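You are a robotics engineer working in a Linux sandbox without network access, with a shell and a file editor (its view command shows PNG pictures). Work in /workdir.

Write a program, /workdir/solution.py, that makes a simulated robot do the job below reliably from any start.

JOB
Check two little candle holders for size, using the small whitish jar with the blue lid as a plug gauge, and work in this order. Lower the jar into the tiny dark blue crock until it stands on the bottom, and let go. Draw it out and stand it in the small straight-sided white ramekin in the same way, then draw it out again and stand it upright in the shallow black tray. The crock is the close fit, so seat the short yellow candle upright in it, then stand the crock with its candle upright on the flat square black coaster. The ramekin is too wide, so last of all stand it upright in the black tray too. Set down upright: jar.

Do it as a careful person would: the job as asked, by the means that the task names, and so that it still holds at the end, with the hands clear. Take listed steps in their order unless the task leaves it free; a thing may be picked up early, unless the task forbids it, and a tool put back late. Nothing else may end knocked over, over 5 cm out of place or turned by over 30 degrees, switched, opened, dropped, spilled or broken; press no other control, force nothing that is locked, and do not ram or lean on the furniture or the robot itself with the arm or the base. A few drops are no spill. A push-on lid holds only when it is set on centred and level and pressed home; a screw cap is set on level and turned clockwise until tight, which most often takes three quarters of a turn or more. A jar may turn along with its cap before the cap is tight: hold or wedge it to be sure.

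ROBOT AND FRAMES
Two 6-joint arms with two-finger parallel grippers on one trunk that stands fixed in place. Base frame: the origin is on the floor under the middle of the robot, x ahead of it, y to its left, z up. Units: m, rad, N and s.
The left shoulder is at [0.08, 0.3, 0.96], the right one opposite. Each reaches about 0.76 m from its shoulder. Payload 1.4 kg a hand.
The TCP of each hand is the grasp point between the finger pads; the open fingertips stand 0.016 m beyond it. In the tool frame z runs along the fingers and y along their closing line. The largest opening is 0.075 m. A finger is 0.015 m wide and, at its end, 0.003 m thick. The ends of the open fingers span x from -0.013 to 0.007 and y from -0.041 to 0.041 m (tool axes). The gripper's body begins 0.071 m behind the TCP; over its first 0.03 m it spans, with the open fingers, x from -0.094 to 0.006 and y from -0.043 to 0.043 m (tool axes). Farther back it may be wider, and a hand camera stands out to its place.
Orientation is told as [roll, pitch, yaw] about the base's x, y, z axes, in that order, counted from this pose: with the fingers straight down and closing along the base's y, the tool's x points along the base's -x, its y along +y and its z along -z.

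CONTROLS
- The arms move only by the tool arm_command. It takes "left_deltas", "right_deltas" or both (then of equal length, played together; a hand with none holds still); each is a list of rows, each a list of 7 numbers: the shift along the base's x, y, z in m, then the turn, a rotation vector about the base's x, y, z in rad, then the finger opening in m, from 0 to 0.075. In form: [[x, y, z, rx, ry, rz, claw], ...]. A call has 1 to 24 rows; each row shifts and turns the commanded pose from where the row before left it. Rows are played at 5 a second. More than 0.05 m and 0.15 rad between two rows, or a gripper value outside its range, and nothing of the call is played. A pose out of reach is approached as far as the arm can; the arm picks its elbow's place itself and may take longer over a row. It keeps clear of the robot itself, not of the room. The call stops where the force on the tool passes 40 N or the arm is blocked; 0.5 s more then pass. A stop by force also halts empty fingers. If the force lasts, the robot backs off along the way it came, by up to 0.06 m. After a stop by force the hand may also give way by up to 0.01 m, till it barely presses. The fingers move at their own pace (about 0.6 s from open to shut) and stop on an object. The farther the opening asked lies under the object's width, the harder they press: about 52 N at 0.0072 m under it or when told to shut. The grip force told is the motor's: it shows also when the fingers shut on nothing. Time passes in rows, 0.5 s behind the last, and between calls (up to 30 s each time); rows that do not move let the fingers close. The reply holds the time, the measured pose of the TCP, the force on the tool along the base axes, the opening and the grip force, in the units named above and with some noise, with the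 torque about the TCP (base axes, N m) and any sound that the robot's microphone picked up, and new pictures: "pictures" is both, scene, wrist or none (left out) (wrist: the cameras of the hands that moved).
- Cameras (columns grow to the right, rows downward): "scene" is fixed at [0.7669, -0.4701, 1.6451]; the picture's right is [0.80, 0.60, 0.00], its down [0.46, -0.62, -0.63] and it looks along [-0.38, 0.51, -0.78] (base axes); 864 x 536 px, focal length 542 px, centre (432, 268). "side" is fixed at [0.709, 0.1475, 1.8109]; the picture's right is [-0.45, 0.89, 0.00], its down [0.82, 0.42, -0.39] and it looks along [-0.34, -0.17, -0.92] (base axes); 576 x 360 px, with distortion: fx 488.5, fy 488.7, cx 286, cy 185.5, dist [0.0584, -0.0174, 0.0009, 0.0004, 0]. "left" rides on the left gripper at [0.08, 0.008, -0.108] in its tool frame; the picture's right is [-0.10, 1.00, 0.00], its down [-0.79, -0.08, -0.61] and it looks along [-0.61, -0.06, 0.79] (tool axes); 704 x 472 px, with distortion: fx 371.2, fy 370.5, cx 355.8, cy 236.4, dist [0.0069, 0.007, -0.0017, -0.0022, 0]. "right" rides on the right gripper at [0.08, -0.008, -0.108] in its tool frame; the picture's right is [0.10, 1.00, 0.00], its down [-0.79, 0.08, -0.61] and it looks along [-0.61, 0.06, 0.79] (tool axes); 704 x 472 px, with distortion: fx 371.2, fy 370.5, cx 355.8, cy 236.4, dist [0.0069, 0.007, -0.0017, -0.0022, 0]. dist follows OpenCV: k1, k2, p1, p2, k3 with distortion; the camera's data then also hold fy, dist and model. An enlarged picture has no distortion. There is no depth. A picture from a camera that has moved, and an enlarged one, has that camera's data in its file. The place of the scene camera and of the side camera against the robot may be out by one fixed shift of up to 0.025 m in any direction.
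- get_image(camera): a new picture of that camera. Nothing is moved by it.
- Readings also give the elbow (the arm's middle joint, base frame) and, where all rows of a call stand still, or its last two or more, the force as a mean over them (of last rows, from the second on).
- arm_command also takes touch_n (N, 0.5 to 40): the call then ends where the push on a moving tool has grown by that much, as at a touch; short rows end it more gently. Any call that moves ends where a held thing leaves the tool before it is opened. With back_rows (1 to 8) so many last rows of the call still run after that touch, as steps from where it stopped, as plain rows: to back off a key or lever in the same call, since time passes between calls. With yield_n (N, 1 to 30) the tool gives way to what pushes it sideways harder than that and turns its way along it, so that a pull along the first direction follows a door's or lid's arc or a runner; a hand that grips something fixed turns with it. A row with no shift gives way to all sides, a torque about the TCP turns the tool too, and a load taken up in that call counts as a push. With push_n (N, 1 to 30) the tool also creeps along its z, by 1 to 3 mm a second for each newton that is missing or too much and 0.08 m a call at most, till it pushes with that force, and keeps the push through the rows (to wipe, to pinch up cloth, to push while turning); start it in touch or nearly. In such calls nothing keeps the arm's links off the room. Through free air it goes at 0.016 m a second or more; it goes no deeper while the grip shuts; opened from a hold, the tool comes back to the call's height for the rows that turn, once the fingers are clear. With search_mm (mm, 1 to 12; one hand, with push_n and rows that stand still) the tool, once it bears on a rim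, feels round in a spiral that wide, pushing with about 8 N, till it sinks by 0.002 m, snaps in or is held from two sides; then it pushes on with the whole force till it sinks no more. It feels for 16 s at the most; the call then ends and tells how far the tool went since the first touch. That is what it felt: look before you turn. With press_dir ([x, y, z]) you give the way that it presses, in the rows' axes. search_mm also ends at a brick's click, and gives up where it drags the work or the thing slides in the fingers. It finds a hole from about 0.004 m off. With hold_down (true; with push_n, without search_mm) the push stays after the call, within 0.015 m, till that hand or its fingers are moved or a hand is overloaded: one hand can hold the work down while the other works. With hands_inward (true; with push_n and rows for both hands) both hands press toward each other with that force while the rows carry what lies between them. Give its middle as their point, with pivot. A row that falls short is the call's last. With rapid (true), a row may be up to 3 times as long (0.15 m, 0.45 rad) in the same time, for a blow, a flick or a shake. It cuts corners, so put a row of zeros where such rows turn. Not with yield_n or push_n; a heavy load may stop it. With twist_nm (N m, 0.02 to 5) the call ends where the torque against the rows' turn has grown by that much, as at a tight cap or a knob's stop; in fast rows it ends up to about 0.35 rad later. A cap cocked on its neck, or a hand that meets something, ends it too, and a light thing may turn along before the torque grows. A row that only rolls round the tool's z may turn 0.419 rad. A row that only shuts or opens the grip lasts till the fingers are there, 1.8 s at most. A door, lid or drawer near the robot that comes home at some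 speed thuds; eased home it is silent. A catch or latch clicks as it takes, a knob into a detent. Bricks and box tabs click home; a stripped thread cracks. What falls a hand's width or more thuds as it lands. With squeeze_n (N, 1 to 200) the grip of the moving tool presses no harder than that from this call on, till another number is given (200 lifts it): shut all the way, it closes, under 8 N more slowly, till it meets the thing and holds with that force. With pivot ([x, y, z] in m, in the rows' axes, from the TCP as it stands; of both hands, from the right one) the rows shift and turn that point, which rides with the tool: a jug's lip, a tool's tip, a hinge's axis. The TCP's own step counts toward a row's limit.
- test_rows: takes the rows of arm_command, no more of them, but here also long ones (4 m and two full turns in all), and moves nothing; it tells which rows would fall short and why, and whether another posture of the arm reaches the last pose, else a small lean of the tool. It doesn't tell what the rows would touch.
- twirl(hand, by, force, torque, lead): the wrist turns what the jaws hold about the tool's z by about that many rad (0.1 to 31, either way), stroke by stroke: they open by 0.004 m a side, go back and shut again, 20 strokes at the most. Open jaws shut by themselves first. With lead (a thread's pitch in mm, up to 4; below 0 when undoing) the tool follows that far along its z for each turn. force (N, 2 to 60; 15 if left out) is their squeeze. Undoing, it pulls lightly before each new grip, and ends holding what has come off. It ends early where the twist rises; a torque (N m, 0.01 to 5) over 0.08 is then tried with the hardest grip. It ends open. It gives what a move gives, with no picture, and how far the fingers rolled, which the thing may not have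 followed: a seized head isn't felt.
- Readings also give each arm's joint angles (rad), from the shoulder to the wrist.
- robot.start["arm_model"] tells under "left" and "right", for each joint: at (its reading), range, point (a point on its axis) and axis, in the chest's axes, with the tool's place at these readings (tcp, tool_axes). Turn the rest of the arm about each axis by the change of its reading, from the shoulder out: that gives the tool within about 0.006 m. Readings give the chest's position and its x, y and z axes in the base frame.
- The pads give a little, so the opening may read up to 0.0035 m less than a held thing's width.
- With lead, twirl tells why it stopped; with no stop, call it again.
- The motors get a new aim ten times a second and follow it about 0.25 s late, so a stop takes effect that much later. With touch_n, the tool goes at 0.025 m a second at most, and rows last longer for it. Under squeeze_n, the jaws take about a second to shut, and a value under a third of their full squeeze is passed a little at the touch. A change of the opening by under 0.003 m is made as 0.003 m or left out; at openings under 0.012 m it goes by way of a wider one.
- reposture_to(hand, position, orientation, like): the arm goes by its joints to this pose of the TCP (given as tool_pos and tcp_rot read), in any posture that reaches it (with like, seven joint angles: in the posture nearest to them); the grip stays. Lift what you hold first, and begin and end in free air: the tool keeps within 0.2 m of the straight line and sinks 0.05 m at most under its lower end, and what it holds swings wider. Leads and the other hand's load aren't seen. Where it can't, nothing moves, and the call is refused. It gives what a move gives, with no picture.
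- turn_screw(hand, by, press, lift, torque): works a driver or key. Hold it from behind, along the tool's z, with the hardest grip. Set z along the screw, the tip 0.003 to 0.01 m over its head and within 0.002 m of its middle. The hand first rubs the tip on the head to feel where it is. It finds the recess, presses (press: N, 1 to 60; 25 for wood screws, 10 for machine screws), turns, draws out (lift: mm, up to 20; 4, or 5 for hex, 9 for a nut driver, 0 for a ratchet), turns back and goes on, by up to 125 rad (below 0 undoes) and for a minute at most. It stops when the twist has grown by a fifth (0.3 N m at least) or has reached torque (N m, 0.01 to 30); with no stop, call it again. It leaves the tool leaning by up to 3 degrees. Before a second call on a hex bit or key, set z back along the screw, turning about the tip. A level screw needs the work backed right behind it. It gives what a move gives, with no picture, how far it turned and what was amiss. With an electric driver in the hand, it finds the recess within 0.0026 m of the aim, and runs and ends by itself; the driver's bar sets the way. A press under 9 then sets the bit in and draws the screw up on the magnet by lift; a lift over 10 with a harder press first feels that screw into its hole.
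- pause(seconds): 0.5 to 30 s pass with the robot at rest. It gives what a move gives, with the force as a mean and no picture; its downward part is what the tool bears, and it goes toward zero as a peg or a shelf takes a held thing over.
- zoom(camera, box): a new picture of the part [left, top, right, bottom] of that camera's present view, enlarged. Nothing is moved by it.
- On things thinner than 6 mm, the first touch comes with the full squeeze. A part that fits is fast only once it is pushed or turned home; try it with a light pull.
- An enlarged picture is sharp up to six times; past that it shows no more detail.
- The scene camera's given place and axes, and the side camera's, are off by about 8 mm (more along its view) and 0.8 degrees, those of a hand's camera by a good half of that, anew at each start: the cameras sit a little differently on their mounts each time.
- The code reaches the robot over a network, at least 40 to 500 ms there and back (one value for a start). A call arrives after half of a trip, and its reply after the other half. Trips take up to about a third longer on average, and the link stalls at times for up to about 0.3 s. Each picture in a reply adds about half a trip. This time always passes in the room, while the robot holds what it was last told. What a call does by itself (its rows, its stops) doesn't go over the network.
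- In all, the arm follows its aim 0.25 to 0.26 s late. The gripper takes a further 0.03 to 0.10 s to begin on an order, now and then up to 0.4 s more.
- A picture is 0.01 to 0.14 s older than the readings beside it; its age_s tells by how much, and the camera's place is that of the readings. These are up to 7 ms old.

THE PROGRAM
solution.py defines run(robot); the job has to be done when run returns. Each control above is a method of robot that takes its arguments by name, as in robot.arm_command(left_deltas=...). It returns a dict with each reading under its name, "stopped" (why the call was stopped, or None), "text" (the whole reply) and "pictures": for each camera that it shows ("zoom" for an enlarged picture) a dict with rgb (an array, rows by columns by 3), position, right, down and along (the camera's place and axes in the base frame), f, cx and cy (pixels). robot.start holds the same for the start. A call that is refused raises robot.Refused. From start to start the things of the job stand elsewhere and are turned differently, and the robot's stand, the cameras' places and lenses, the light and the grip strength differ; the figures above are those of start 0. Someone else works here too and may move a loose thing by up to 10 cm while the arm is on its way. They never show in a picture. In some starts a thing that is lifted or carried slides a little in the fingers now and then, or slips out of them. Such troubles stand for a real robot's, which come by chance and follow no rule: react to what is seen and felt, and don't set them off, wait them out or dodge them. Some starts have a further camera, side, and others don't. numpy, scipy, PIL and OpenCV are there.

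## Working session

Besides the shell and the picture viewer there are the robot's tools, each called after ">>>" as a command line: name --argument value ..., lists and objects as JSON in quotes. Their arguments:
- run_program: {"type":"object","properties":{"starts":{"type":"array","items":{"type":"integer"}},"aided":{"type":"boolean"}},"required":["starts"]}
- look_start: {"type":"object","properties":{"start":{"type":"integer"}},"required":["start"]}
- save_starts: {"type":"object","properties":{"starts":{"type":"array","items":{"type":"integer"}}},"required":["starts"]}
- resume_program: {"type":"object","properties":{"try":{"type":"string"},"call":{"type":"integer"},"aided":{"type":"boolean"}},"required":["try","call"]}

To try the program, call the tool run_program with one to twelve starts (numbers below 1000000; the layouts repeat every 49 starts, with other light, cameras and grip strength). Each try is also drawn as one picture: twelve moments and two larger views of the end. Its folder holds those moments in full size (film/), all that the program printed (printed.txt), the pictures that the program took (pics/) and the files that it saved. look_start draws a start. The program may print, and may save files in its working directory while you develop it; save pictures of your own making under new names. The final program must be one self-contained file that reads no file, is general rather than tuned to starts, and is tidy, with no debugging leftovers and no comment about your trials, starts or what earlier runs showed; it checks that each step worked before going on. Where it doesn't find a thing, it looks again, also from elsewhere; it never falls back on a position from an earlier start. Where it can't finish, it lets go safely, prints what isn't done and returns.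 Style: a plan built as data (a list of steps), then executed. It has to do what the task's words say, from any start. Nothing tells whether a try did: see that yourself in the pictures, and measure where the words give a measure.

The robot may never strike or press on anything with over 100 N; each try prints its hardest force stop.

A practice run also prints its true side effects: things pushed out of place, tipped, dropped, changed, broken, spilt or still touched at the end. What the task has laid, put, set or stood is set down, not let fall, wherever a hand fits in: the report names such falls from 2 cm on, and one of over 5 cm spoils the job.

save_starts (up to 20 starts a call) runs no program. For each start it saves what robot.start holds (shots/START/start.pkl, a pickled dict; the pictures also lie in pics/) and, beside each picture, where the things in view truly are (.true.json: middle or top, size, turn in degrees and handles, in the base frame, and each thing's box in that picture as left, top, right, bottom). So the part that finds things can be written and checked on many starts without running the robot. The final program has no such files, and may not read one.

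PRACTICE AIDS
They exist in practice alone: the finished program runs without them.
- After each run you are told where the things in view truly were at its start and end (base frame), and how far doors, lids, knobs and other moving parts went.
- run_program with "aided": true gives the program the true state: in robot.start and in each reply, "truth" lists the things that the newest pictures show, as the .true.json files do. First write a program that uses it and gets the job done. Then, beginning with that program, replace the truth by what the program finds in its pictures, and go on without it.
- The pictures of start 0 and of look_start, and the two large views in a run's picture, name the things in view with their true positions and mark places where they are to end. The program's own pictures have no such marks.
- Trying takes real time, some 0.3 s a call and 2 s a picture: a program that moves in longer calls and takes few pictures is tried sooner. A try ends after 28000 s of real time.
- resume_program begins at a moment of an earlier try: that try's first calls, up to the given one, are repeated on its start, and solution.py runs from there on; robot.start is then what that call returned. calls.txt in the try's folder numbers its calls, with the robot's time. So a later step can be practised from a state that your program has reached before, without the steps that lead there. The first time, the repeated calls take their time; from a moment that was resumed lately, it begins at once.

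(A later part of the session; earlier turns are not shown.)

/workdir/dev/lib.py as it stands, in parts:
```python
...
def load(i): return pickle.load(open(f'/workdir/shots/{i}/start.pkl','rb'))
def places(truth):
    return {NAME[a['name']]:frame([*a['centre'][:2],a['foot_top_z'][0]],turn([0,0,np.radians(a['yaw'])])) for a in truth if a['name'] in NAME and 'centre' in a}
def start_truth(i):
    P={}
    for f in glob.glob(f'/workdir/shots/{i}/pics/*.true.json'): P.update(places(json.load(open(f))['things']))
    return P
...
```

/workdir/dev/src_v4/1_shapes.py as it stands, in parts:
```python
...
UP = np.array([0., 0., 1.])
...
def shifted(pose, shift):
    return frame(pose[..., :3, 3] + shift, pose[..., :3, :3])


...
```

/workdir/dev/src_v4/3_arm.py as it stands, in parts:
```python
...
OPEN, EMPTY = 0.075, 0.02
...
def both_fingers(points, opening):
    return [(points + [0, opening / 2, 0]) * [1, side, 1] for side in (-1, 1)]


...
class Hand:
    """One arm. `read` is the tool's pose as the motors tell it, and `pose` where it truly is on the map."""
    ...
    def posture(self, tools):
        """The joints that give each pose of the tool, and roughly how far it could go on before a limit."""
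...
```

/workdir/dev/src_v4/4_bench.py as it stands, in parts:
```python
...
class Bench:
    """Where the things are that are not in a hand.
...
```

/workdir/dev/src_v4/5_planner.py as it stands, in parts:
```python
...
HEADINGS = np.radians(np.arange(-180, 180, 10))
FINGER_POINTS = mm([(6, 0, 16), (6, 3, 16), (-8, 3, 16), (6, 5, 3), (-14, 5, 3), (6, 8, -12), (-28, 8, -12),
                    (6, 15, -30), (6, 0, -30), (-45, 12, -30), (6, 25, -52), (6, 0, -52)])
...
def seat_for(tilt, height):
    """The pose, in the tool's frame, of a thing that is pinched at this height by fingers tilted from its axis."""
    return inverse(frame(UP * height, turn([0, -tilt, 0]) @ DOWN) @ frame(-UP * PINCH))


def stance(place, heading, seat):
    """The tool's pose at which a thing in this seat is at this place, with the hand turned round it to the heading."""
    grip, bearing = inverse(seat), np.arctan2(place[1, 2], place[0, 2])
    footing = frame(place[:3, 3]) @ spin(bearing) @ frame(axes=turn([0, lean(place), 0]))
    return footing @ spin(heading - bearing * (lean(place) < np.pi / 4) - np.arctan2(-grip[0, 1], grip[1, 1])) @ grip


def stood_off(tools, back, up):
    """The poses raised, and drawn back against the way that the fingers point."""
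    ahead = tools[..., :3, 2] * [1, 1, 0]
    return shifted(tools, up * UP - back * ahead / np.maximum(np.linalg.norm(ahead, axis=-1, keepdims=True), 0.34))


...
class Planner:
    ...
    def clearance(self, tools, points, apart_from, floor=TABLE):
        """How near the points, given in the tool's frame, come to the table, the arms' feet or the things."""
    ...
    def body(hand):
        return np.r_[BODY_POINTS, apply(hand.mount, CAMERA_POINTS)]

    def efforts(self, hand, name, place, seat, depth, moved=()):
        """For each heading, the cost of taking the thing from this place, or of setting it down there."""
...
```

```bash
cd /workdir && cat src/2_vision.py && cat dev/hook.py dev/tp.py dev/tl.py dev/build.sh
```

```text
# ---------------------------------------------------------------- pictures

DIRECTIONS = 12
UNKNOWN = 0.25
Match = namedtuple('Match', 'quality shown edges')


class View:
    """A picture with its camera. Points and poses are given in the camera's frame."""

    def __init__(self, picture):
        u, _, v = np.linalg.svd(np.c_[picture['right'], picture['down'], picture['along']])
        self.pose = frame(picture['position'], u @ v)
        self.focal = np.array([picture['f'], picture.get('fy', picture['f'])])
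        self.centre = np.array([picture['cx'], picture['cy']]) - 0.5
        self.dist = picture.get('dist', np.zeros(5))
        self.size = np.array(picture['rgb'].shape[1::-1])
        smooth = cv2.GaussianBlur(picture['rgb'].astype(np.float32) / 255, (0, 0), 0.8)
        self.lab = cv2.cvtColor(smooth, cv2.COLOR_RGB2Lab)
        self.bright = np.percentile(self.lab[::4, ::4, 0], 85)
        self.contrast = np.float32([1, 1.5, 1.5]) * np.float32(np.clip(80 / self.bright, 1, 2))
        self.blocked = np.zeros(self.size[::-1], np.uint8)
        self.stacks = {}

    def pixels(self, points):
        xy = np.clip(points[..., :2] / np.maximum(points[..., 2:], 1e-4), -3, 3)
        k1, k2, p1, p2, _ = self.dist
        x, y = xy[..., 0], xy[..., 1]
        r2 = np.minimum(x * x + y * y, 2)
        gain = 1 + k1 * r2 + k2 * r2 * r2
        bent = np.stack([x * gain + 2 * p1 * x * y + p2 * (r2 + 2 * x * x),
                         y * gain + 2 * p2 * x * y + p1 * (r2 + 2 * y * y)], -1)
        return bent * self.focal + self.centre

    def usable(self, pixels):
        inside = ((pixels > 2) & (pixels < self.size - 3)).all(-1)
        at = np.clip(np.round(pixels).astype(int), 0, self.size - 1)
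        return inside & (self.blocked[at[..., 1], at[..., 0]] == 0)

    def colours(self, pixels):
        flat = pixels.reshape(len(pixels), -1, 2).astype(np.float32)
        found = cv2.remap(self.lab, flat, None, cv2.INTER_LINEAR, borderMode=cv2.BORDER_REPLICATE)
        return found.reshape(pixels.shape[:-1] + (3,))

    def likeness(self, lab):
        """How much each colour looks blue, yellow, white, dark, grey and like wood, from 0 to 1."""
        light = lab[..., 0] / self.bright
        red, warm = lab[..., 1] / (lab[..., 0] + 16), lab[..., 2] / (lab[..., 0] + 16)
        return np.array([ramp(warm, 0.02, -0.1),
                         ramp(warm - 1.2 * red, 0.26, 0.38),
                         ramp(warm, 0.24, 0.15) * ramp(warm, -0.15, -0.05) * ramp(light, 0.35, 0.55),
                         ramp(light, 0.85, 0.6) * ramp(np.abs(warm), 0.22, 0.12),
                         ramp(np.abs(warm), 0.2, 0.12),
                         ramp(light, 0.4, 0.6) * ramp(warm, 0.06, 0.14)])

    def stack(self, shrink):
        """Maps at a reduced size: the edges in each direction, then the colours."""
        if shrink not in self.stacks:
            small = cv2.resize(self.lab, None, fx=1 / shrink, fy=1 / shrink, interpolation=cv2.INTER_AREA)
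            gx, gy = (cv2.Sobel(small * self.contrast, -1, dx, 1 - dx) / 8 for dx in (1, 0))
            xx, xy, yy = (gx * gx).sum(2), (gx * gy).sum(2), (gy * gy).sum(2)
            angles = (np.arange(DIRECTIONS, dtype=np.float32) * np.pi / DIRECTIONS)[:, None, None]
            c, s = np.cos(angles), np.sin(angles)
            energy = np.sqrt(np.maximum(xx * c * c + 2 * xy * c * s + yy * s * s, 0))
            lead = np.maximum(energy - 2 * np.roll(energy, DIRECTIONS // 2, 0), 0)
            edges = [(e + cv2.dilate(e, np.ones((3, 3), np.uint8))) / 2 for e in lead / (lead + 3)]
            blocked = cv2.resize(self.blocked, small.shape[1::-1], interpolation=cv2.INTER_NEAREST) > 0
            maps = np.where(blocked, UNKNOWN, np.concatenate([edges, self.likeness(small)])).astype(np.float32)
            self.stacks[shrink] = np.pad(maps, ((0, 0), (1, 1), (1, 1)), constant_values=UNKNOWN)
        return self.stacks[shrink]

    def lookup(self, pixels, layers, shrink):
        maps = self.stack(shrink)
        at = np.clip(np.round((pixels + 0.5) / shrink + 0.5).astype(int), 0, np.array(maps.shape[:0:-1]) - 1)
        return maps[layers, at[..., 1], at[..., 0]]

    def nearest_edge(self, pixels, along, reach):
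        """The normal at each pixel, the offset along it to the likeliest edge within reach, and a trust in it."""
        across = along[:, ::-1] * [1, -1]
        steps = np.arange(-np.ceil(reach) - 2, np.ceil(reach) + 2.1, 0.5)
        lines = (pixels[:, None, None] + across[:, None, None] * steps[:, None, None]
                 + along[:, None, None] * np.arange(-2, 3)[:, None])
        profile = self.colours(lines).mean(2) * self.contrast
        slope = np.linalg.norm(profile[:, 2:] - profile[:, :-2], axis=2)
        left, mid, right, steps = slope[:, :-2], slope[:, 1:-1], slope[:, 2:], steps[2:-2]
        peak = (mid >= left) & (mid > right) & self.usable(lines[:, 2:-2, 2])
        merit = np.where(peak, np.sqrt(mid) * np.exp(-0.5 * (steps / (0.7 * reach)) ** 2), 0)
        rows, best = np.arange(len(pixels)), merit.argmax(1)
        a, b, c = left[rows, best], mid[rows, best], right[rows, best]
        offset = steps[best] + 0.25 * np.clip((c - a) / np.maximum(2 * b - a - c, 1e-6), -1, 1)
        return across, offset, np.where(merit[rows, best] > 0, ramp(b, 0, 5) ** 2, 0)


def uncovered(points, items, skip):
    """Which points (in the camera's frame) none of the (shape, pose) items hides, but for the one skipped."""
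    free = points[:, 2] > 0.02
    for k, (shape, pose) in enumerate(items):
        if k != skip and free.any():
            back = inverse(pose)
            free[free] = ~shape.hides(apply(back, points[free]), back[:3, 3])
    return free


def outline(view, items, k, count=260):
    """The edge points of item k that no item hides: in its own frame, as pixels, and their direction there."""
    shape, pose = items[k]
    points, way = shape.edges(inverse(pose)[:3, 3], count)
    free = uncovered(apply(pose, points), items, k)
    pixels = view.pixels(apply(pose, points[free]))
    return points[free], pixels, unit(view.pixels(apply(pose, points[free] + way[free] * 1e-4)) - pixels)


def pattern(view, items, wanted, count=120):
    """What to look for in the maps of a view to find the wanted items: points, map layers and weights."""
    points, layers, weights = [], [], []
    for k in wanted:
        shape, pose = items[k]
        edge, _, along = outline(view, items, k, count)
        spots, paint = shape.spots(inverse(pose)[:3, 3], count // 3)
        free = uncovered(apply(pose, spots), items, k)
        normal = np.round(np.arctan2(-along[:, 0], along[:, 1]) / np.pi * DIRECTIONS).astype(int) % DIRECTIONS
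        points += [apply(pose, edge), apply(pose, spots[free])]
        layers += [normal, DIRECTIONS + paint[free]]
        weights += [np.full(len(edge), 0.65 / max(len(edge), 1)), np.full(free.sum(), 0.35 / max(free.sum(), 1))]
    return np.concatenate(points), np.concatenate(layers), np.concatenate(weights) / len(wanted)


def peaks(score, count, spacing=7):
    rows, cols = np.nonzero(score >= cv2.dilate(score, np.ones((spacing, spacing), np.uint8)))
    return [(score[rows[k], cols[k]], rows[k], cols[k]) for k in np.argsort(-score[rows, cols])[:count]]


def slide(view, items, wanted, angle, stretches, count):
    """The shifts of the wanted items, across the view and along it, that lay them best on the picture."""
    shrink = 2 if angle < 0.12 else 3
    points, layers, weights = pattern(view, items, wanted)
    shape, pose = items[wanted[0]]
    middle = apply(pose, shape.middle)
    steps = np.arange(-int(angle * view.focal[0] / shrink), int(angle * view.focal[0] / shrink) + 1) * shrink
    shifts = np.stack(np.meshgrid(steps, steps), -1)
    found = []
    for stretch in stretches:
        pixels = view.pixels(points + middle * stretch)
        score = np.array([view.lookup(pixels + row[:, None], layers, shrink) @ weights for row in shifts], np.float32)
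        for merit, row, col in peaks(score, count):
            across = np.r_[shifts[row, col] / view.focal, 0] * middle[2] * (1 + stretch)
            found.append((merit, middle * stretch + across))
    return [shift for _, shift in sorted(found, key=lambda entry: -entry[0])[:count]]


def sweep(view, camera, group, poses, box, count):
    """Where in a box of the table a group of items, turned as one of the poses, looks likeliest."""
    back, size = inverse(camera), group[0][0].radius
    step = np.clip(size / 15, 0.0025, 0.0075)
    centres = [np.array([x, y, 0]) for x in np.arange(box[0] + 0.06, box[1] + 0.06, 0.12)
               for y in np.arange(box[2] + 0.06, box[3] + 0.06, 0.12)]
    side = np.arange(-0.06, 0.06, step)
    tile = np.stack([*np.meshgrid(side, side), np.zeros((len(side),) * 2)], -1)
    found = []
    for centre in centres:
        middle = apply(back, centre + UP * TABLE)
        if (np.abs(view.pixels(middle) / view.size - 0.5) > 0.6).any():
            continue
        shrink = max(1, int(round(view.focal[0] * step / middle[2] / 1.3)))
        moves = tile @ back[:3, :3].T
        for pose in poses:
            items = [(shape, back @ shifted(pose, centre) @ seat) for shape, seat in group]
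            points, layers, weights = pattern(view, items, range(len(items)), 75)
            tint = layers >= DIRECTIONS
            score = view.lookup(view.pixels(moves[..., None, :] + points[tint]), layers[tint], shrink) @ weights[tint]
            likely = score > 0.45 * weights[tint].sum()
            if len(poses) > 1 and score.max() < 0.15 * weights[tint].sum():
                break
            pixels = view.pixels(moves[likely][:, None] + points[~tint])
            score[likely] += view.lookup(pixels, layers[~tint], shrink) @ weights[~tint]
            found += [(merit, shifted(pose, centre + tile[row, col]))
                      for merit, row, col in peaks(score.astype(np.float32), 2)]
    chosen = []
    for _, pose in sorted(found, key=lambda entry: -entry[0]):
        if len(chosen) < count and all(np.linalg.norm((pose - other)[:2, 3]) > 0.4 * size for other in chosen):
            chosen.append(pose)
    return chosen


def settle(misses, x, sigma, trust, reach):
    """One robust least-squares step on parameters x with priors of width sigma round zero."""
    miss = misses(x)
    slopes = np.array([(misses(x + d) - miss) * 1e3 for d in np.diag(sigma * 1e-3)]).T
    step, scale = np.zeros(len(x)), max(0.25 * reach, 0.5)
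    for width in (2, 1.4, 1, 1):
        weight = trust / (1 + ((miss + slopes @ step) / (width * scale)) ** 2) ** 2 / (1 + 2 * scale) ** 2
        normal = slopes.T @ (slopes * weight[:, None]) + np.eye(len(x))
        step = -np.linalg.solve(normal, slopes.T @ (weight * miss) + x / sigma)
    return x + step * sigma, np.linalg.inv(normal)


def fit(view, scene, wanted, sigma, reaches, start=None):
    """The parameters x that lay the wanted ones of the items `scene(x)` on the edges in the picture.

    Their covariance, in units of sigma, comes second.
    """
    sigma = np.asarray(sigma, float)
    x, doubt = np.zeros(len(sigma)) if start is None else np.array(start, float), np.eye(len(sigma))
    for reach in reaches:
        items = scene(x)
        lines = [outline(view, items, k) for k in wanted]
        pixels, along = (np.concatenate([line[part] for line in lines]) for part in (1, 2))
        seen = view.usable(pixels)
        if seen.sum() < 5:
            break
        across, offset, trust = view.nearest_edge(pixels[seen], along[seen], reach)

        def misses(x):
            items = scene(x)
            points = np.concatenate([apply(items[k][1], line[0]) for k, line in zip(wanted, lines)])
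            return np.einsum('ij,ij->i', view.pixels(points[seen]) - pixels[seen], across) - offset

        x, doubt = settle(misses, x, sigma, trust, reach)
    return x, doubt


def share_shown(view, items, k):
    shape, pose = items[k]
    return view.usable(outline(view, items, k, 80)[1]).sum() / max(len(shape.edges(inverse(pose)[:3, 3], 80)[0]), 1)


def match(view, items, k):
    """How well item k agrees with the picture in edges and colour, and what share of its edges can be seen."""
    shape, pose = items[k]
    _, pixels, along = outline(view, items, k)
    seen = view.usable(pixels)
    if seen.sum() < 10:
        return Match(0, 0, 0)
    _, offset, trust = view.nearest_edge(pixels[seen], along[seen], 3)
    spots, paint = shape.spots(inverse(pose)[:3, 3], 120)
    spots = apply(pose, spots)
    free = uncovered(spots, items, k) & view.usable(view.pixels(spots))
    tint = 1
    if free.sum() > 5:
        likeness = view.likeness(view.colours(view.pixels(spots[free])))[paint[free], np.arange(free.sum())]
        around = paint[free] == WOOD
        tint = np.prod([ramp(likeness[part].mean(), 0.05, full) for part, full in ((~around, 0.5), (around, 0.75))
                        if part.any()])
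    edges = np.mean(np.sqrt(trust) * ramp(np.abs(offset), 1.8, 0.8))
    return Match(edges * tint, share_shown(view, items, k), edges)


def seek(view, scene, wanted, sigma, start):
    """Like `fit`, but searches all of the picture that sigma allows for the first of the wanted items."""
    def middle(x):
        shape, pose = scene(x)[wanted[0]]
        return apply(pose, shape.middle)

    here = middle(start)
    slopes = np.array([(middle(start + d) - here) * 1e3 for d in np.diag(sigma * 1e-3)]).T
    along = np.linalg.norm(unit(here) @ slopes) / np.linalg.norm(here)
    across = np.linalg.norm(np.cross(unit(here), slopes.T)) / np.linalg.norm(here)
    stretches = np.arange(-int(50 * along), int(50 * along) + 1) * 0.05
    shifts = [np.zeros(3)] + slide(view, scene(start), wanted, np.clip(2.5 * across, 0.04, 0.35), stretches, 3)
    tries = [fit(view, scene, wanted, sigma, (8, 5, 3, 2), start + sigma * (np.linalg.pinv(slopes) @ shift))[0]
             for shift in shifts]

    def merit(x):
        agreement = match(view, scene(x), wanted[0])
        return agreement.quality * min(1, 0.5 + 2 * agreement.shown) - 0.004 * np.sum((x / sigma) ** 2)

    return max(tries, key=merit)


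# ======== development harness (not part of the final file)
import os, pickle, time, traceback
_NAME={'miniature jar':'jar','miniature blue crock':'crock','ramekin':'ramekin','votive candle':'candle','slate coaster':'coaster','black drip tray':'tray'}
class _D: log=None; n=0; truth={}; pic=None; calls=0; t=0; last=None; worker=None
def _say(*a): print(*a,file=_D.log,flush=True)
def _f(v,k=1000,d=1): return '['+' '.join('%.*f'%(d,x*k) for x in np.ravel(v))+']'
class _Robot:
    def __init__(s,r): s.r=r; s.start=r.start; s.Refused=r.Refused; s.note(r.start)
    def note(s,a):
        for t in a.get('truth') or []:
            if t['name'] in _NAME and 'centre' in t: _D.truth[_NAME[t['name']]]=dict(t,call=_D.calls)
    def __getattr__(s,k):
        def f(**kw):
            a=getattr(s.r,k)(**kw); _D.calls+=1; s.note(a)
            if k=='get_image': _D.pic=a['pictures'][kw['camera']]
            if k=='zoom': z=a['pictures']['zoom']; pickle.dump(z,open('looks/z%03d.pkl'%_D.calls,'wb')); cv2.imwrite('looks/z%03d.jpg'%_D.calls,z['rgb'][...,::-1])
            if k=='arm_command':
                h='left' if 'left_deltas' in kw else 'right'; rows=np.array(kw[h+'_deltas']); p=np.array(a[h+'_tool_pos'])
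                _say('  c%d t%.0f %s n%d d%s got%s F%s o%.1f g%.0f %s'%(_D.calls,a['time_s'],h[0],len(rows),_f(rows[:,:3].sum(0)),_f(p-_D.last.get(h,p)),_f(a[h+'_ft_force'],1,0),a[h+'_opening']*1000,a[h+'_grip_force'],' '.join(filter(None,[str(a['stopped'] or ''),str(a.get('sound') or '')]))))
                _D.last[h]=p
                if 'reach' in a['text'] or a['stopped']: _say('  TEXT',a['text'][:300].replace('\n',' | '))
                pickle.dump((_D.calls,h,rows,{q:w for q,w in kw.items() if 'deltas' not in q},{q:w for q,w in a.items() if q not in('pictures','truth')}),_D.moves); _D.moves.flush()
            return a
        return f
def _wrap(cls,name,before=None,after=None):
    old=getattr(cls,name)
    def new(s,*a,**k):
        c=before(s,*a,**k) if before else None
        try: r=old(s,*a,**k)
        except Setback as e:
            if after: after(s,c,e,*a,**k)
            raise
        if after: after(s,c,r,*a,**k)
        return r
    setattr(cls,name,new)
def _state(o): return pickle.dumps({k:v for k,v in o.__dict__.items() if k not in('robot','hands','last_view')})
_match=match
def match(view,items,k):
    r=_match(view,items,k); _D.seen=(view,items); return r
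def _look0(b,hand,name,**k): return _state(b),_state(hand),hand.pose,dict(hand.load),time.process_time()
def _look1(b,c,r,hand,name,**k):
    _D.n+=1; pickle.dump((c[0],c[1],_D.pic,name,k,dict(_D.truth)),open('looks/%03d.pkl'%_D.n,'wb'))
    view,items=_D.seen; im=_D.pic['rgb'][...,::-1].copy(); txt=[]
    for j,(sh,p) in enumerate(items):
        n=[q for q in SHAPES if SHAPES[q] is sh]
        if not n: continue
        m=_match(view,items,j); txt.append('%s %.2f/%.1f'%(n[0][:3],*m[:2]))
        for u in outline(view,items,j,110)[1]:
            if np.abs(u).max()<3000: cv2.circle(im,tuple(np.round(u*16).astype(int)),14,(0,0,255),-1,cv2.LINE_AA,4)
    im=im[::-1,::-1].copy(); cv2.putText(im,'%d %s'%(_D.n,name),(5,22),0,.8,(0,0,255),2); cv2.imwrite('looks/%03d.jpg'%_D.n,im)
    tw=twist_between(c[2],hand.pose); out='L%d c%d %s %s: %s | jump%s%s'%(_D.n,_D.calls,hand.side[0],name,' '.join(txt),_f(tw[:3]),_f(tw[3:],57.3))
    if hand.load:
        n=next(iter(hand.load)); sl=twist_between(c[3][n],hand.load[n]); P=hand.pose@hand.load[n]
        out+=' slip%s lean%.1f'%(_f(apply(hand.load[n],UP*SHAPES[n].height)-apply(c[3][n],UP*SHAPES[n].height)),lean(P)*57.3)
        if name and all(_D.truth.get(q,{}).get('call')==_D.calls for q in (n,name)):
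            est=apply(P,SHAPES[n].middle)-apply(b.places[name],SHAPES[name].middle); tr=np.array(_D.truth[n]['centre'])-_D.truth[name]['centre']
            out+=' rel%s true%s'%(_f(est),_f(tr,1000,0))
    if name in b.places and (k.get('loose') or name in b.refuted): out+=' z%.1f lean%.1f'%((b.places[name][2,3]-TABLE)*1000,lean(b.places[name])*57.3)
    _say(out,'%.1fs'%(time.process_time()-c[4]),'FAIL %s'%r if isinstance(r,Setback) else '')
_wrap(Bench,'look',_look0,_look1)
def _watch1(b,c,r,view,camera,names,**k):
    moved=['%s%s'%(n,_f((b.places[n]-c[n])[:2,3],1000,0)) for n in b.places if n in c and np.abs(b.places[n]-c[n]).max()>1e-6]
    _say('W%d c%d unseen %s moved %s'%(_D.w,_D.calls,r,moved),'maperr '+' '.join(n[:3]+_f(apply(b.places[n],SHAPES[n].middle)[:2]-_D.truth[n]['centre'][:2],1000,0) for n in b.places if n in _D.truth),*['%s axis%s truetilt %s'%(n,_f(b.places[n][:3,2],1,2),_D.truth.get(n,{}).get('tilt')) for n in b.refuted if n in b.places])
def _watch0(b,view,camera,names,**k):
    _D.w+=1; pickle.dump((_state(b),_D.pic,view.blocked,camera,list(names),k,dict(_D.truth),_D.calls),open('looks/w%03d.pkl'%_D.w,'wb')); return dict(b.places)
_wrap(Bench,'watch',_watch0,_watch1)
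def _move1(p,c,m,step):
    z=inverse(m.grip.seat)[:3,2] if not isinstance(m,Setback) else 0
    if not isinstance(m,Setback): _say('MOVE',m.grip.hand.side,m.name,'>',m.holder,_f(m.spot,1000,0),'tilt %.0f effort %.1f'%(np.arctan2(z[0],-z[2])*57.3,m.effort),'' if upright(m.attitude) else 'LYING')
_wrap(Planner,'next_move',None,_move1)
_wrap(Bench,'look_closer',lambda b,v,n:b.places[n],lambda b,c,r,v,n:_say('ZOOM c%d'%_D.calls,n,_f(c[:3,2],1,2),'>',_f(b.places[n][:3,2],1,2)))
_init=Setback.__init__
def _setback(s,*a): _init(s,*a); _say('SETBACK c%d'%_D.calls,*a)
Setback.__init__=_setback
_run=run
def run(robot):
    os.makedirs('looks',exist_ok=True); _D.log=open('dbg.txt','w'); _D.moves=open('moves.pkl','wb'); pickle.dump({q:w for q,w in robot.start.items() if q!='truth'},_D.moves); _D.n=_D.calls=_D.w=0; _D.pic=robot.start['pictures']['scene']; _D.truth={}; _D.last={}
    try: _run(_Robot(robot))
    except Exception: _say(traceback.format_exc()); raise
from lib import *
import types,time,sys
for i in range(int(sys.argv[1]),40,2):
    rb=types.SimpleNamespace(start=load(i)); H=[Hand(rb,h) for h in ('left','right')]; B=Bench(rb,H); v=View(rb.start['pictures']['scene']); B.places=start_truth(i); B.level_camera(v); pl=Planner(B,H); pl.find_table_spots(v); B.places=start_truth(i); out=[]; t=time.time()
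    for step in PLAN:
        for k in range(4):
            m=pl.next_move(step); g=pl.goal(m.holder,m.spot)
            tilt=np.degrees(lean(inverse(m.grip.seat)@frame(axes=DOWN)))
            a=pl.efforts(m.grip.hand,m.name,B.places[m.name],m.grip.seat,B.depth(m.name,B.places[m.name])).min(); b=pl.efforts(m.grip.hand,m.name,g,m.grip.seat,B.depth(m.name,g)).min()
            out.append('%s%s>%s%.0f:%.0f,%.0f'%(m.grip.hand.side[0].upper(),m.name[:3],(m.holder or '___')[:3],tilt,a,b))
            B.put(B.group(m.name),g)
            if m.holder: break
    print(i,len(pl.table_spots),'%.0fs'%(time.time()-t),' '.join(out),flush=True)
from lib import *
import types,time,sys
rng=np.random.default_rng(int(sys.argv[1]))
for i in range(int(sys.argv[1]),40,2):
    rb=types.SimpleNamespace(start=load(i)); H=[Hand(rb,h) for h in ('left','right')]; B=Bench(rb,H); v=View(rb.start['pictures']['scene']); B.places=start_truth(i); B.level_camera(v); pl=Planner(B,H); pl.find_table_spots(v); B.places=start_truth(i); out=[]; t=time.time()
    name=['jar','candle'][rng.integers(2)]; a,b=B.places[name][:3,3],B.places['crock'][:3,3]
    while True:
        p=frame(a+(b-a)*rng.uniform()+np.r_[rng.normal(size=2)*0.04,0])
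        if pl.room_at(name,p,None)>0.015: break
    yaw=rng.integers(36); B.places[name]=p@SHAPES[name].toppled(36)[yaw]; B.refuted[name]=[]
    for k in range(4):
        m=pl.next_move(Step(name,None)); g=pl.goal(m.holder,m.spot)@m.attitude
        z=inverse(m.grip.seat)[:3,2]; tilt=np.degrees(np.arctan2(z[0],-z[2]))
        a=pl.efforts(m.grip.hand,m.name,B.places[m.name],m.grip.seat,B.depth(m.name,B.places[m.name])).min(); b=pl.efforts(m.grip.hand,m.name,g,m.grip.seat,B.depth(m.name,g)).min()
        out.append('%s>%s%.0f:%.0f,%.0f'%(m.grip.hand.side[0].upper(),'up' if upright(g) else 'lie',tilt,a,b))
        B.put(B.group(m.name),g)
        if upright(g) or m.effort>50: break
    print(i,name,np.round(p[:2,3],2),'top toward',yaw*10,'%.0fs'%(time.time()-t),' '.join(out),'FAIL'*bool(m.effort>50),flush=True)
#!/bin/bash
cd /workdir
if [ "$1" = final ]; then cat src/[0-9]_*.py > solution.py; else cat src/[0-9]_*.py dev/hook.py > solution.py; fi
if [ "$1" = knock ]; then cat dev/knock.py >> solution.py; echo "_WHAT='$2'.split(','); _SEED=${3:-0}" >> solution.py; fi
python -m py_compile solution.py && wc -l solution.py
```

```bash
cd /workdir && ls runs | tail -12 && grep -v '^  c' runs/025_start34/dbg.txt | head -60; ls runs/025_start34 runs/025_start34/film
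```

```text
021_start22
022_start24
023_start27
024_start28
025_start19
025_start21
025_start23
025_start25
025_start26
025_start32
025_start34
025_start35
W1 c0 unseen [] moved [] maperr ram[-7 17] cro[-7 20] can[-5 16] jar[-6 18] tra[-9 12] coa[-4 20]
W2 c3 unseen [] moved [] maperr ram[-7 17] cro[-7 19] can[-5 16] jar[-6 18] tra[-9 14] coa[-4 20]
MOVE right crock > None [500 -125 0] tilt 65 effort 73.5 
W3 c7 unseen [] moved [] maperr ram[3 -0] cro[6 -1] can[3 -3] jar[5 -2] tra[1 1] coa[5 -3]
L1 c8 r crock: ram 0.95/0.8 cro 0.86/1.0 can 0.98/1.0 jar 0.84/0.8 tra 0.94/0.5 coa 0.97/1.0 | jump[2.7 -4.2 2.8][-1.6 -1.4 1.1] 1.0s 
MOVE right crock > None [500 -125 0] tilt 65 effort 72.2 
SETBACK c8 no hand can move the crock
W4 c10 unseen [] moved [] maperr ram[3 -1] cro[6 -1] can[3 -2] jar[5 -1] tra[1 -0] coa[5 -3]
MOVE right crock > None [500 -125 0] tilt 65 effort 72.1 
SETBACK c10 no hand can move the crock
W5 c11 unseen [] moved [] maperr ram[3 -1] cro[6 -1] can[3 -2] jar[5 -1] tra[1 -0] coa[5 -3]
MOVE right crock > None [525 100 0] tilt 65 effort 73.6 
SETBACK c11 no hand can move the crock
W6 c12 unseen [] moved [] maperr ram[3 -1] cro[6 -1] can[3 -2] jar[5 -1] tra[1 -0] coa[5 -3]
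MOVE right crock > None [525 100 0] tilt 65 effort 73.9 
W7 c15 unseen [] moved [] maperr ram[3 -1] cro[6 -1] can[3 -2] jar[5 -1] tra[1 -0] coa[5 -3]
L2 c16 r crock: ram 0.96/0.9 cro 0.85/1.0 can 0.96/1.0 jar 0.83/0.7 tra 0.95/0.5 coa 0.97/1.0 | jump[3.1 -3.1 3.9][-1.7 -1.5 1.0] 0.8s 
MOVE right crock > None [500 -125 0] tilt 65 effort 72.3 
SETBACK c16 no hand can move the crock
W8 c19 unseen [] moved [] maperr ram[3 -1] cro[6 -1] can[3 -2] jar[5 -1] tra[1 -1] coa[5 -3]
MOVE right crock > None [525 100 0] tilt 65 effort 74.3 
SETBACK c19 no hand can move the crock
W9 c20 unseen [] moved [] maperr ram[3 -1] cro[6 -1] can[3 -2] jar[5 -1] tra[1 -1] coa[5 -3]
MOVE right crock > None [500 -125 0] tilt 65 effort 72.8 
SETBACK c20 no hand can move the crock
W10 c21 unseen [] moved [] maperr ram[3 -1] cro[6 -1] can[3 -2] jar[5 -1] tra[1 -1] coa[5 -3]
MOVE right crock > None [525 100 0] tilt 65 effort 74.5 
W11 c24 unseen [] moved [] maperr ram[3 -1] cro[6 -1] can[3 -2] jar[5 -1] tra[1 -1] coa[5 -3]
L3 c25 r crock: ram 0.99/0.6 cro 0.85/1.0 can 0.95/1.0 jar 0.86/0.8 tra 0.93/0.5 coa 0.97/1.0 | jump[2.5 -3.5 3.2][-1.7 -1.4 0.9] 0.7s 
MOVE right crock > None [500 -125 0] tilt 65 effort 75.4 
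SETBACK c25 no hand can move the crock
W12 c27 unseen [] moved [] maperr ram[3 -1] cro[5 -1] can[3 -1] jar[5 -1] tra[2 -2] coa[5 -2]
MOVE right crock > None [525 100 0] tilt 65 effort 76.0 
SETBACK c27 no hand can move the crock
W13 c28 unseen [] moved [] maperr ram[3 -1] cro[5 -1] can[3 -1] jar[5 -1] tra[2 -2] coa[5 -2]
MOVE right crock > None [525 100 0] tilt 65 effort 73.7 
SETBACK c28 no hand can move the crock
runs/025_start34:
calls.txt
dbg.txt
film
film.png
looks
moves.pkl
pics
printed.txt
solution.py

runs/025_start34/film:
00_0s.png
01_19s.png
02_45s.png
03_66s.png
04_76s.png
05_101s.png
06_104s.png
07_122s.png
08_140s.png
09_156s.png
10_171s.png
11_179s.png
```

View /workdir/shots/34/pics/000_scene.png

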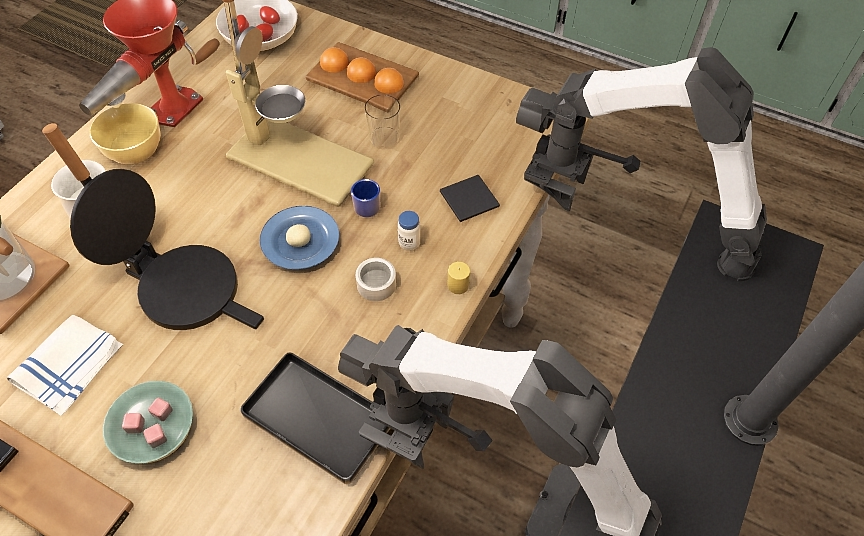

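```bash
cd /workdir/dev && cat lib.py calib.py | head -70; cat > /tmp/a.py <<'E'
import sys; sys.path.insert(0,'/workdir/dev')
from lib import *
import types
i=34
rb=types.SimpleNamespace(start=load(i)); H=[Hand(rb,h) for h in ('left','right')]; B=Bench(rb,H); B.places=start_truth(i); pl=Planner(B,H)
print({n:np.round(p[:2,3],3) for n,p in B.places.items()}, H[0].base,H[1].base)
for hand in H:
  for tilt in (55,60,65,70,75,80):
    for h in (0.044,0.052):
        seat=seat_for(np.radians(tilt),h); place=B.places['crock']
        tools = stance(place, HEADINGS, seat)
        tools = np.array([tools, shifted(tools, UP * (0.014)), stood_off(tools, 0.06, 0.03)])
        j=hand.posture(tools); sp=j.spare.min(0)
        f=pl.clearance(tools, np.concatenate(both_fingers(FINGER_POINTS, OPEN)),['crock']).min(0)
        b=pl.clearance(tools, pl.body(hand),['crock']).min(0)
        c=pl.efforts(hand,'crock',place,seat,0); k=c.argmin()
        print(hand.side,tilt,h,'cost %.1f heading %.0f spare %.0f fing %.0f body %.0f | maxspare %.0f'%(c[k],np.degrees(HEADINGS[k]),sp[k]*1e3,f[k]*1e3,b[k]*1e3,sp.max()*1e3))
E
OMP_NUM_THREADS=1 python /tmp/a.py
```

```text
import glob, pickle, json, numpy as np
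exec(''.join(open(f).read() for f in sorted(glob.glob('/workdir/src/[0-9]_*.py'))))
NAME={'miniature jar':'jar','miniature blue crock':'crock','ramekin':'ramekin','votive candle':'candle','slate coaster':'coaster','black drip tray':'tray'}
def load(i): return pickle.load(open(f'/workdir/shots/{i}/start.pkl','rb'))
def places(truth):
    return {NAME[a['name']]:frame([*a['centre'][:2],a['foot_top_z'][0]],turn([0,0,np.radians(a['yaw'])])) for a in truth if a['name'] in NAME and 'centre' in a}
def start_truth(i):
    P={}
    for f in glob.glob(f'/workdir/shots/{i}/pics/*.true.json'): P.update(places(json.load(open(f))['things']))
    return P
def draw(view,rgb,items):
    im=rgb[...,::-1].copy(); im[view.blocked>0]=im[view.blocked>0]//2+np.uint8([0,40,0])
    for k in range(len(items)):
        for u in outline(view,items,k,150)[1]:
            if np.abs(u).max()<3000: cv2.circle(im,tuple(np.round(u*16).astype(int)),12,(0,0,255),-1,cv2.LINE_AA,4)
    return im
from lib import *
import types,sys
def restore(f):
    b,h,pic,name,k,truth=pickle.load(open(f,'rb'))
    H=Hand.__new__(Hand); H.__dict__.update(pickle.loads(h)); B=Bench.__new__(Bench); B.__dict__.update(pickle.loads(b)); B.hands=[H]; B.__dict__.setdefault('refuted',{}); B.__dict__.setdefault('leniency',0)
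    H.robot=types.SimpleNamespace(get_image=lambda camera:{'pictures':{camera:pic}})
    return B,H,pic,name,k,truth
def true_places(truth): return {n:frame([*t['centre'][:2],t['foot_top_z'][0]],turn([0,0,np.radians(t['yaw'])])) for n,t in truth.items()}
if __name__=='__main__':
    out=[]
    for f in sorted(glob.glob('/workdir/runs/00[79]_start[1-68]/looks/[0-9]*.pkl'))[int(sys.argv[1])::2]:
        B,H,pic,name,k,truth=restore(f)
        try: B.look(H,name)
        except Setback: continue
        last=max(t['call'] for t in truth.values()); T=true_places({n:t for n,t in truth.items() if t['call']==last})
        view=H.view(); cam=H.pose@H.mount
        est={**B.places,**{n:H.pose@s for n,s in H.load.items()}}
        if name not in T: continue
        # relative poses as fitted, with the true heights and offsets for reference
        out.append((f,cam,est,T,list(H.load),name))
    pickle.dump(out,open('/tmp/cal%s.pkl'%sys.argv[1],'wb'))
{'jar': array([ 0.628, -0.035]), 'tray': array([0.583, 0.35 ]), 'candle': array([0.501, 0.008]), 'crock': array([ 0.743, -0.069]), 'coaster': array([ 0.576, -0.187]), 'ramekin': array([0.634, 0.078])} [0.0601 0.3    0.9602] [ 0.0601 -0.3     0.9602]
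left 55 0.044 cost 141.4 heading -30 spare -83 fing 16 body 10 | maxspare -83
left 55 0.052 cost 143.5 heading -30 spare -85 fing 24 body 10 | maxspare -85
left 60 0.044 cost 123.2 heading -30 spare -65 fing 13 body 9 | maxspare -65
left 60 0.052 cost 125.1 heading -30 spare -67 fing 21 body 9 | maxspare -67
left 65 0.044 cost 158.0 heading -30 spare -48 fing 10 body 1 | maxspare -48
left 65 0.052 cost 108.5 heading -30 spare -50 fing 18 body 7 | maxspare -50
left 70 0.044 cost 158.3 heading -30 spare -32 fing 6 body -13 | maxspare -32
left 70 0.052 cost 150.5 heading -30 spare -34 fing 14 body -5 | maxspare -34
left 75 0.044 cost 159.2 heading -20 spare -21 fing 13 body -26 | maxspare -19
left 75 0.052 cost 150.4 heading -30 spare -20 fing 11 body -18 | maxspare -20
left 80 0.044 cost 161.2 heading -20 spare -10 fing 10 body -39 | maxspare -8
left 80 0.052 cost 152.5 heading -30 spare -9 fing 8 body -31 | maxspare -9
right 55 0.044 cost 86.7 heading 20 spare -30 fing 11 body 16 | maxspare -30
right 55 0.052 cost 88.4 heading 20 spare -32 fing 17 body 20 | maxspare -32
right 60 0.044 cost 69.6 heading 20 spare -11 fing 10 body 10 | maxspare -11
right 60 0.052 cost 70.4 heading 20 spare -13 fing 15 body 14 | maxspare -13
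right 65 0.044 cost 58.7 heading 20 spare 6 fing 10 body 1 | maxspare 6
right 65 0.052 cost 8.5 heading 20 spare 4 fing 14 body 5 | maxspare 4
right 70 0.044 cost 70.0 heading 30 spare 18 fing 14 body -13 | maxspare 22
right 70 0.052 cost 61.6 heading 20 spare 20 fing 13 body -5 | maxspare 20
right 75 0.044 cost 82.5 heading 30 spare 31 fing 13 body -26 | maxspare 35
right 75 0.052 cost 74.4 heading 20 spare 34 fing 11 body -18 | maxspare 34
right 80 0.044 cost 95.4 heading 30 spare 43 fing 13 body -39 | maxspare 47
right 80 0.052 cost 87.4 heading 30 spare 42 fing 13 body -31 | maxspare 46
```

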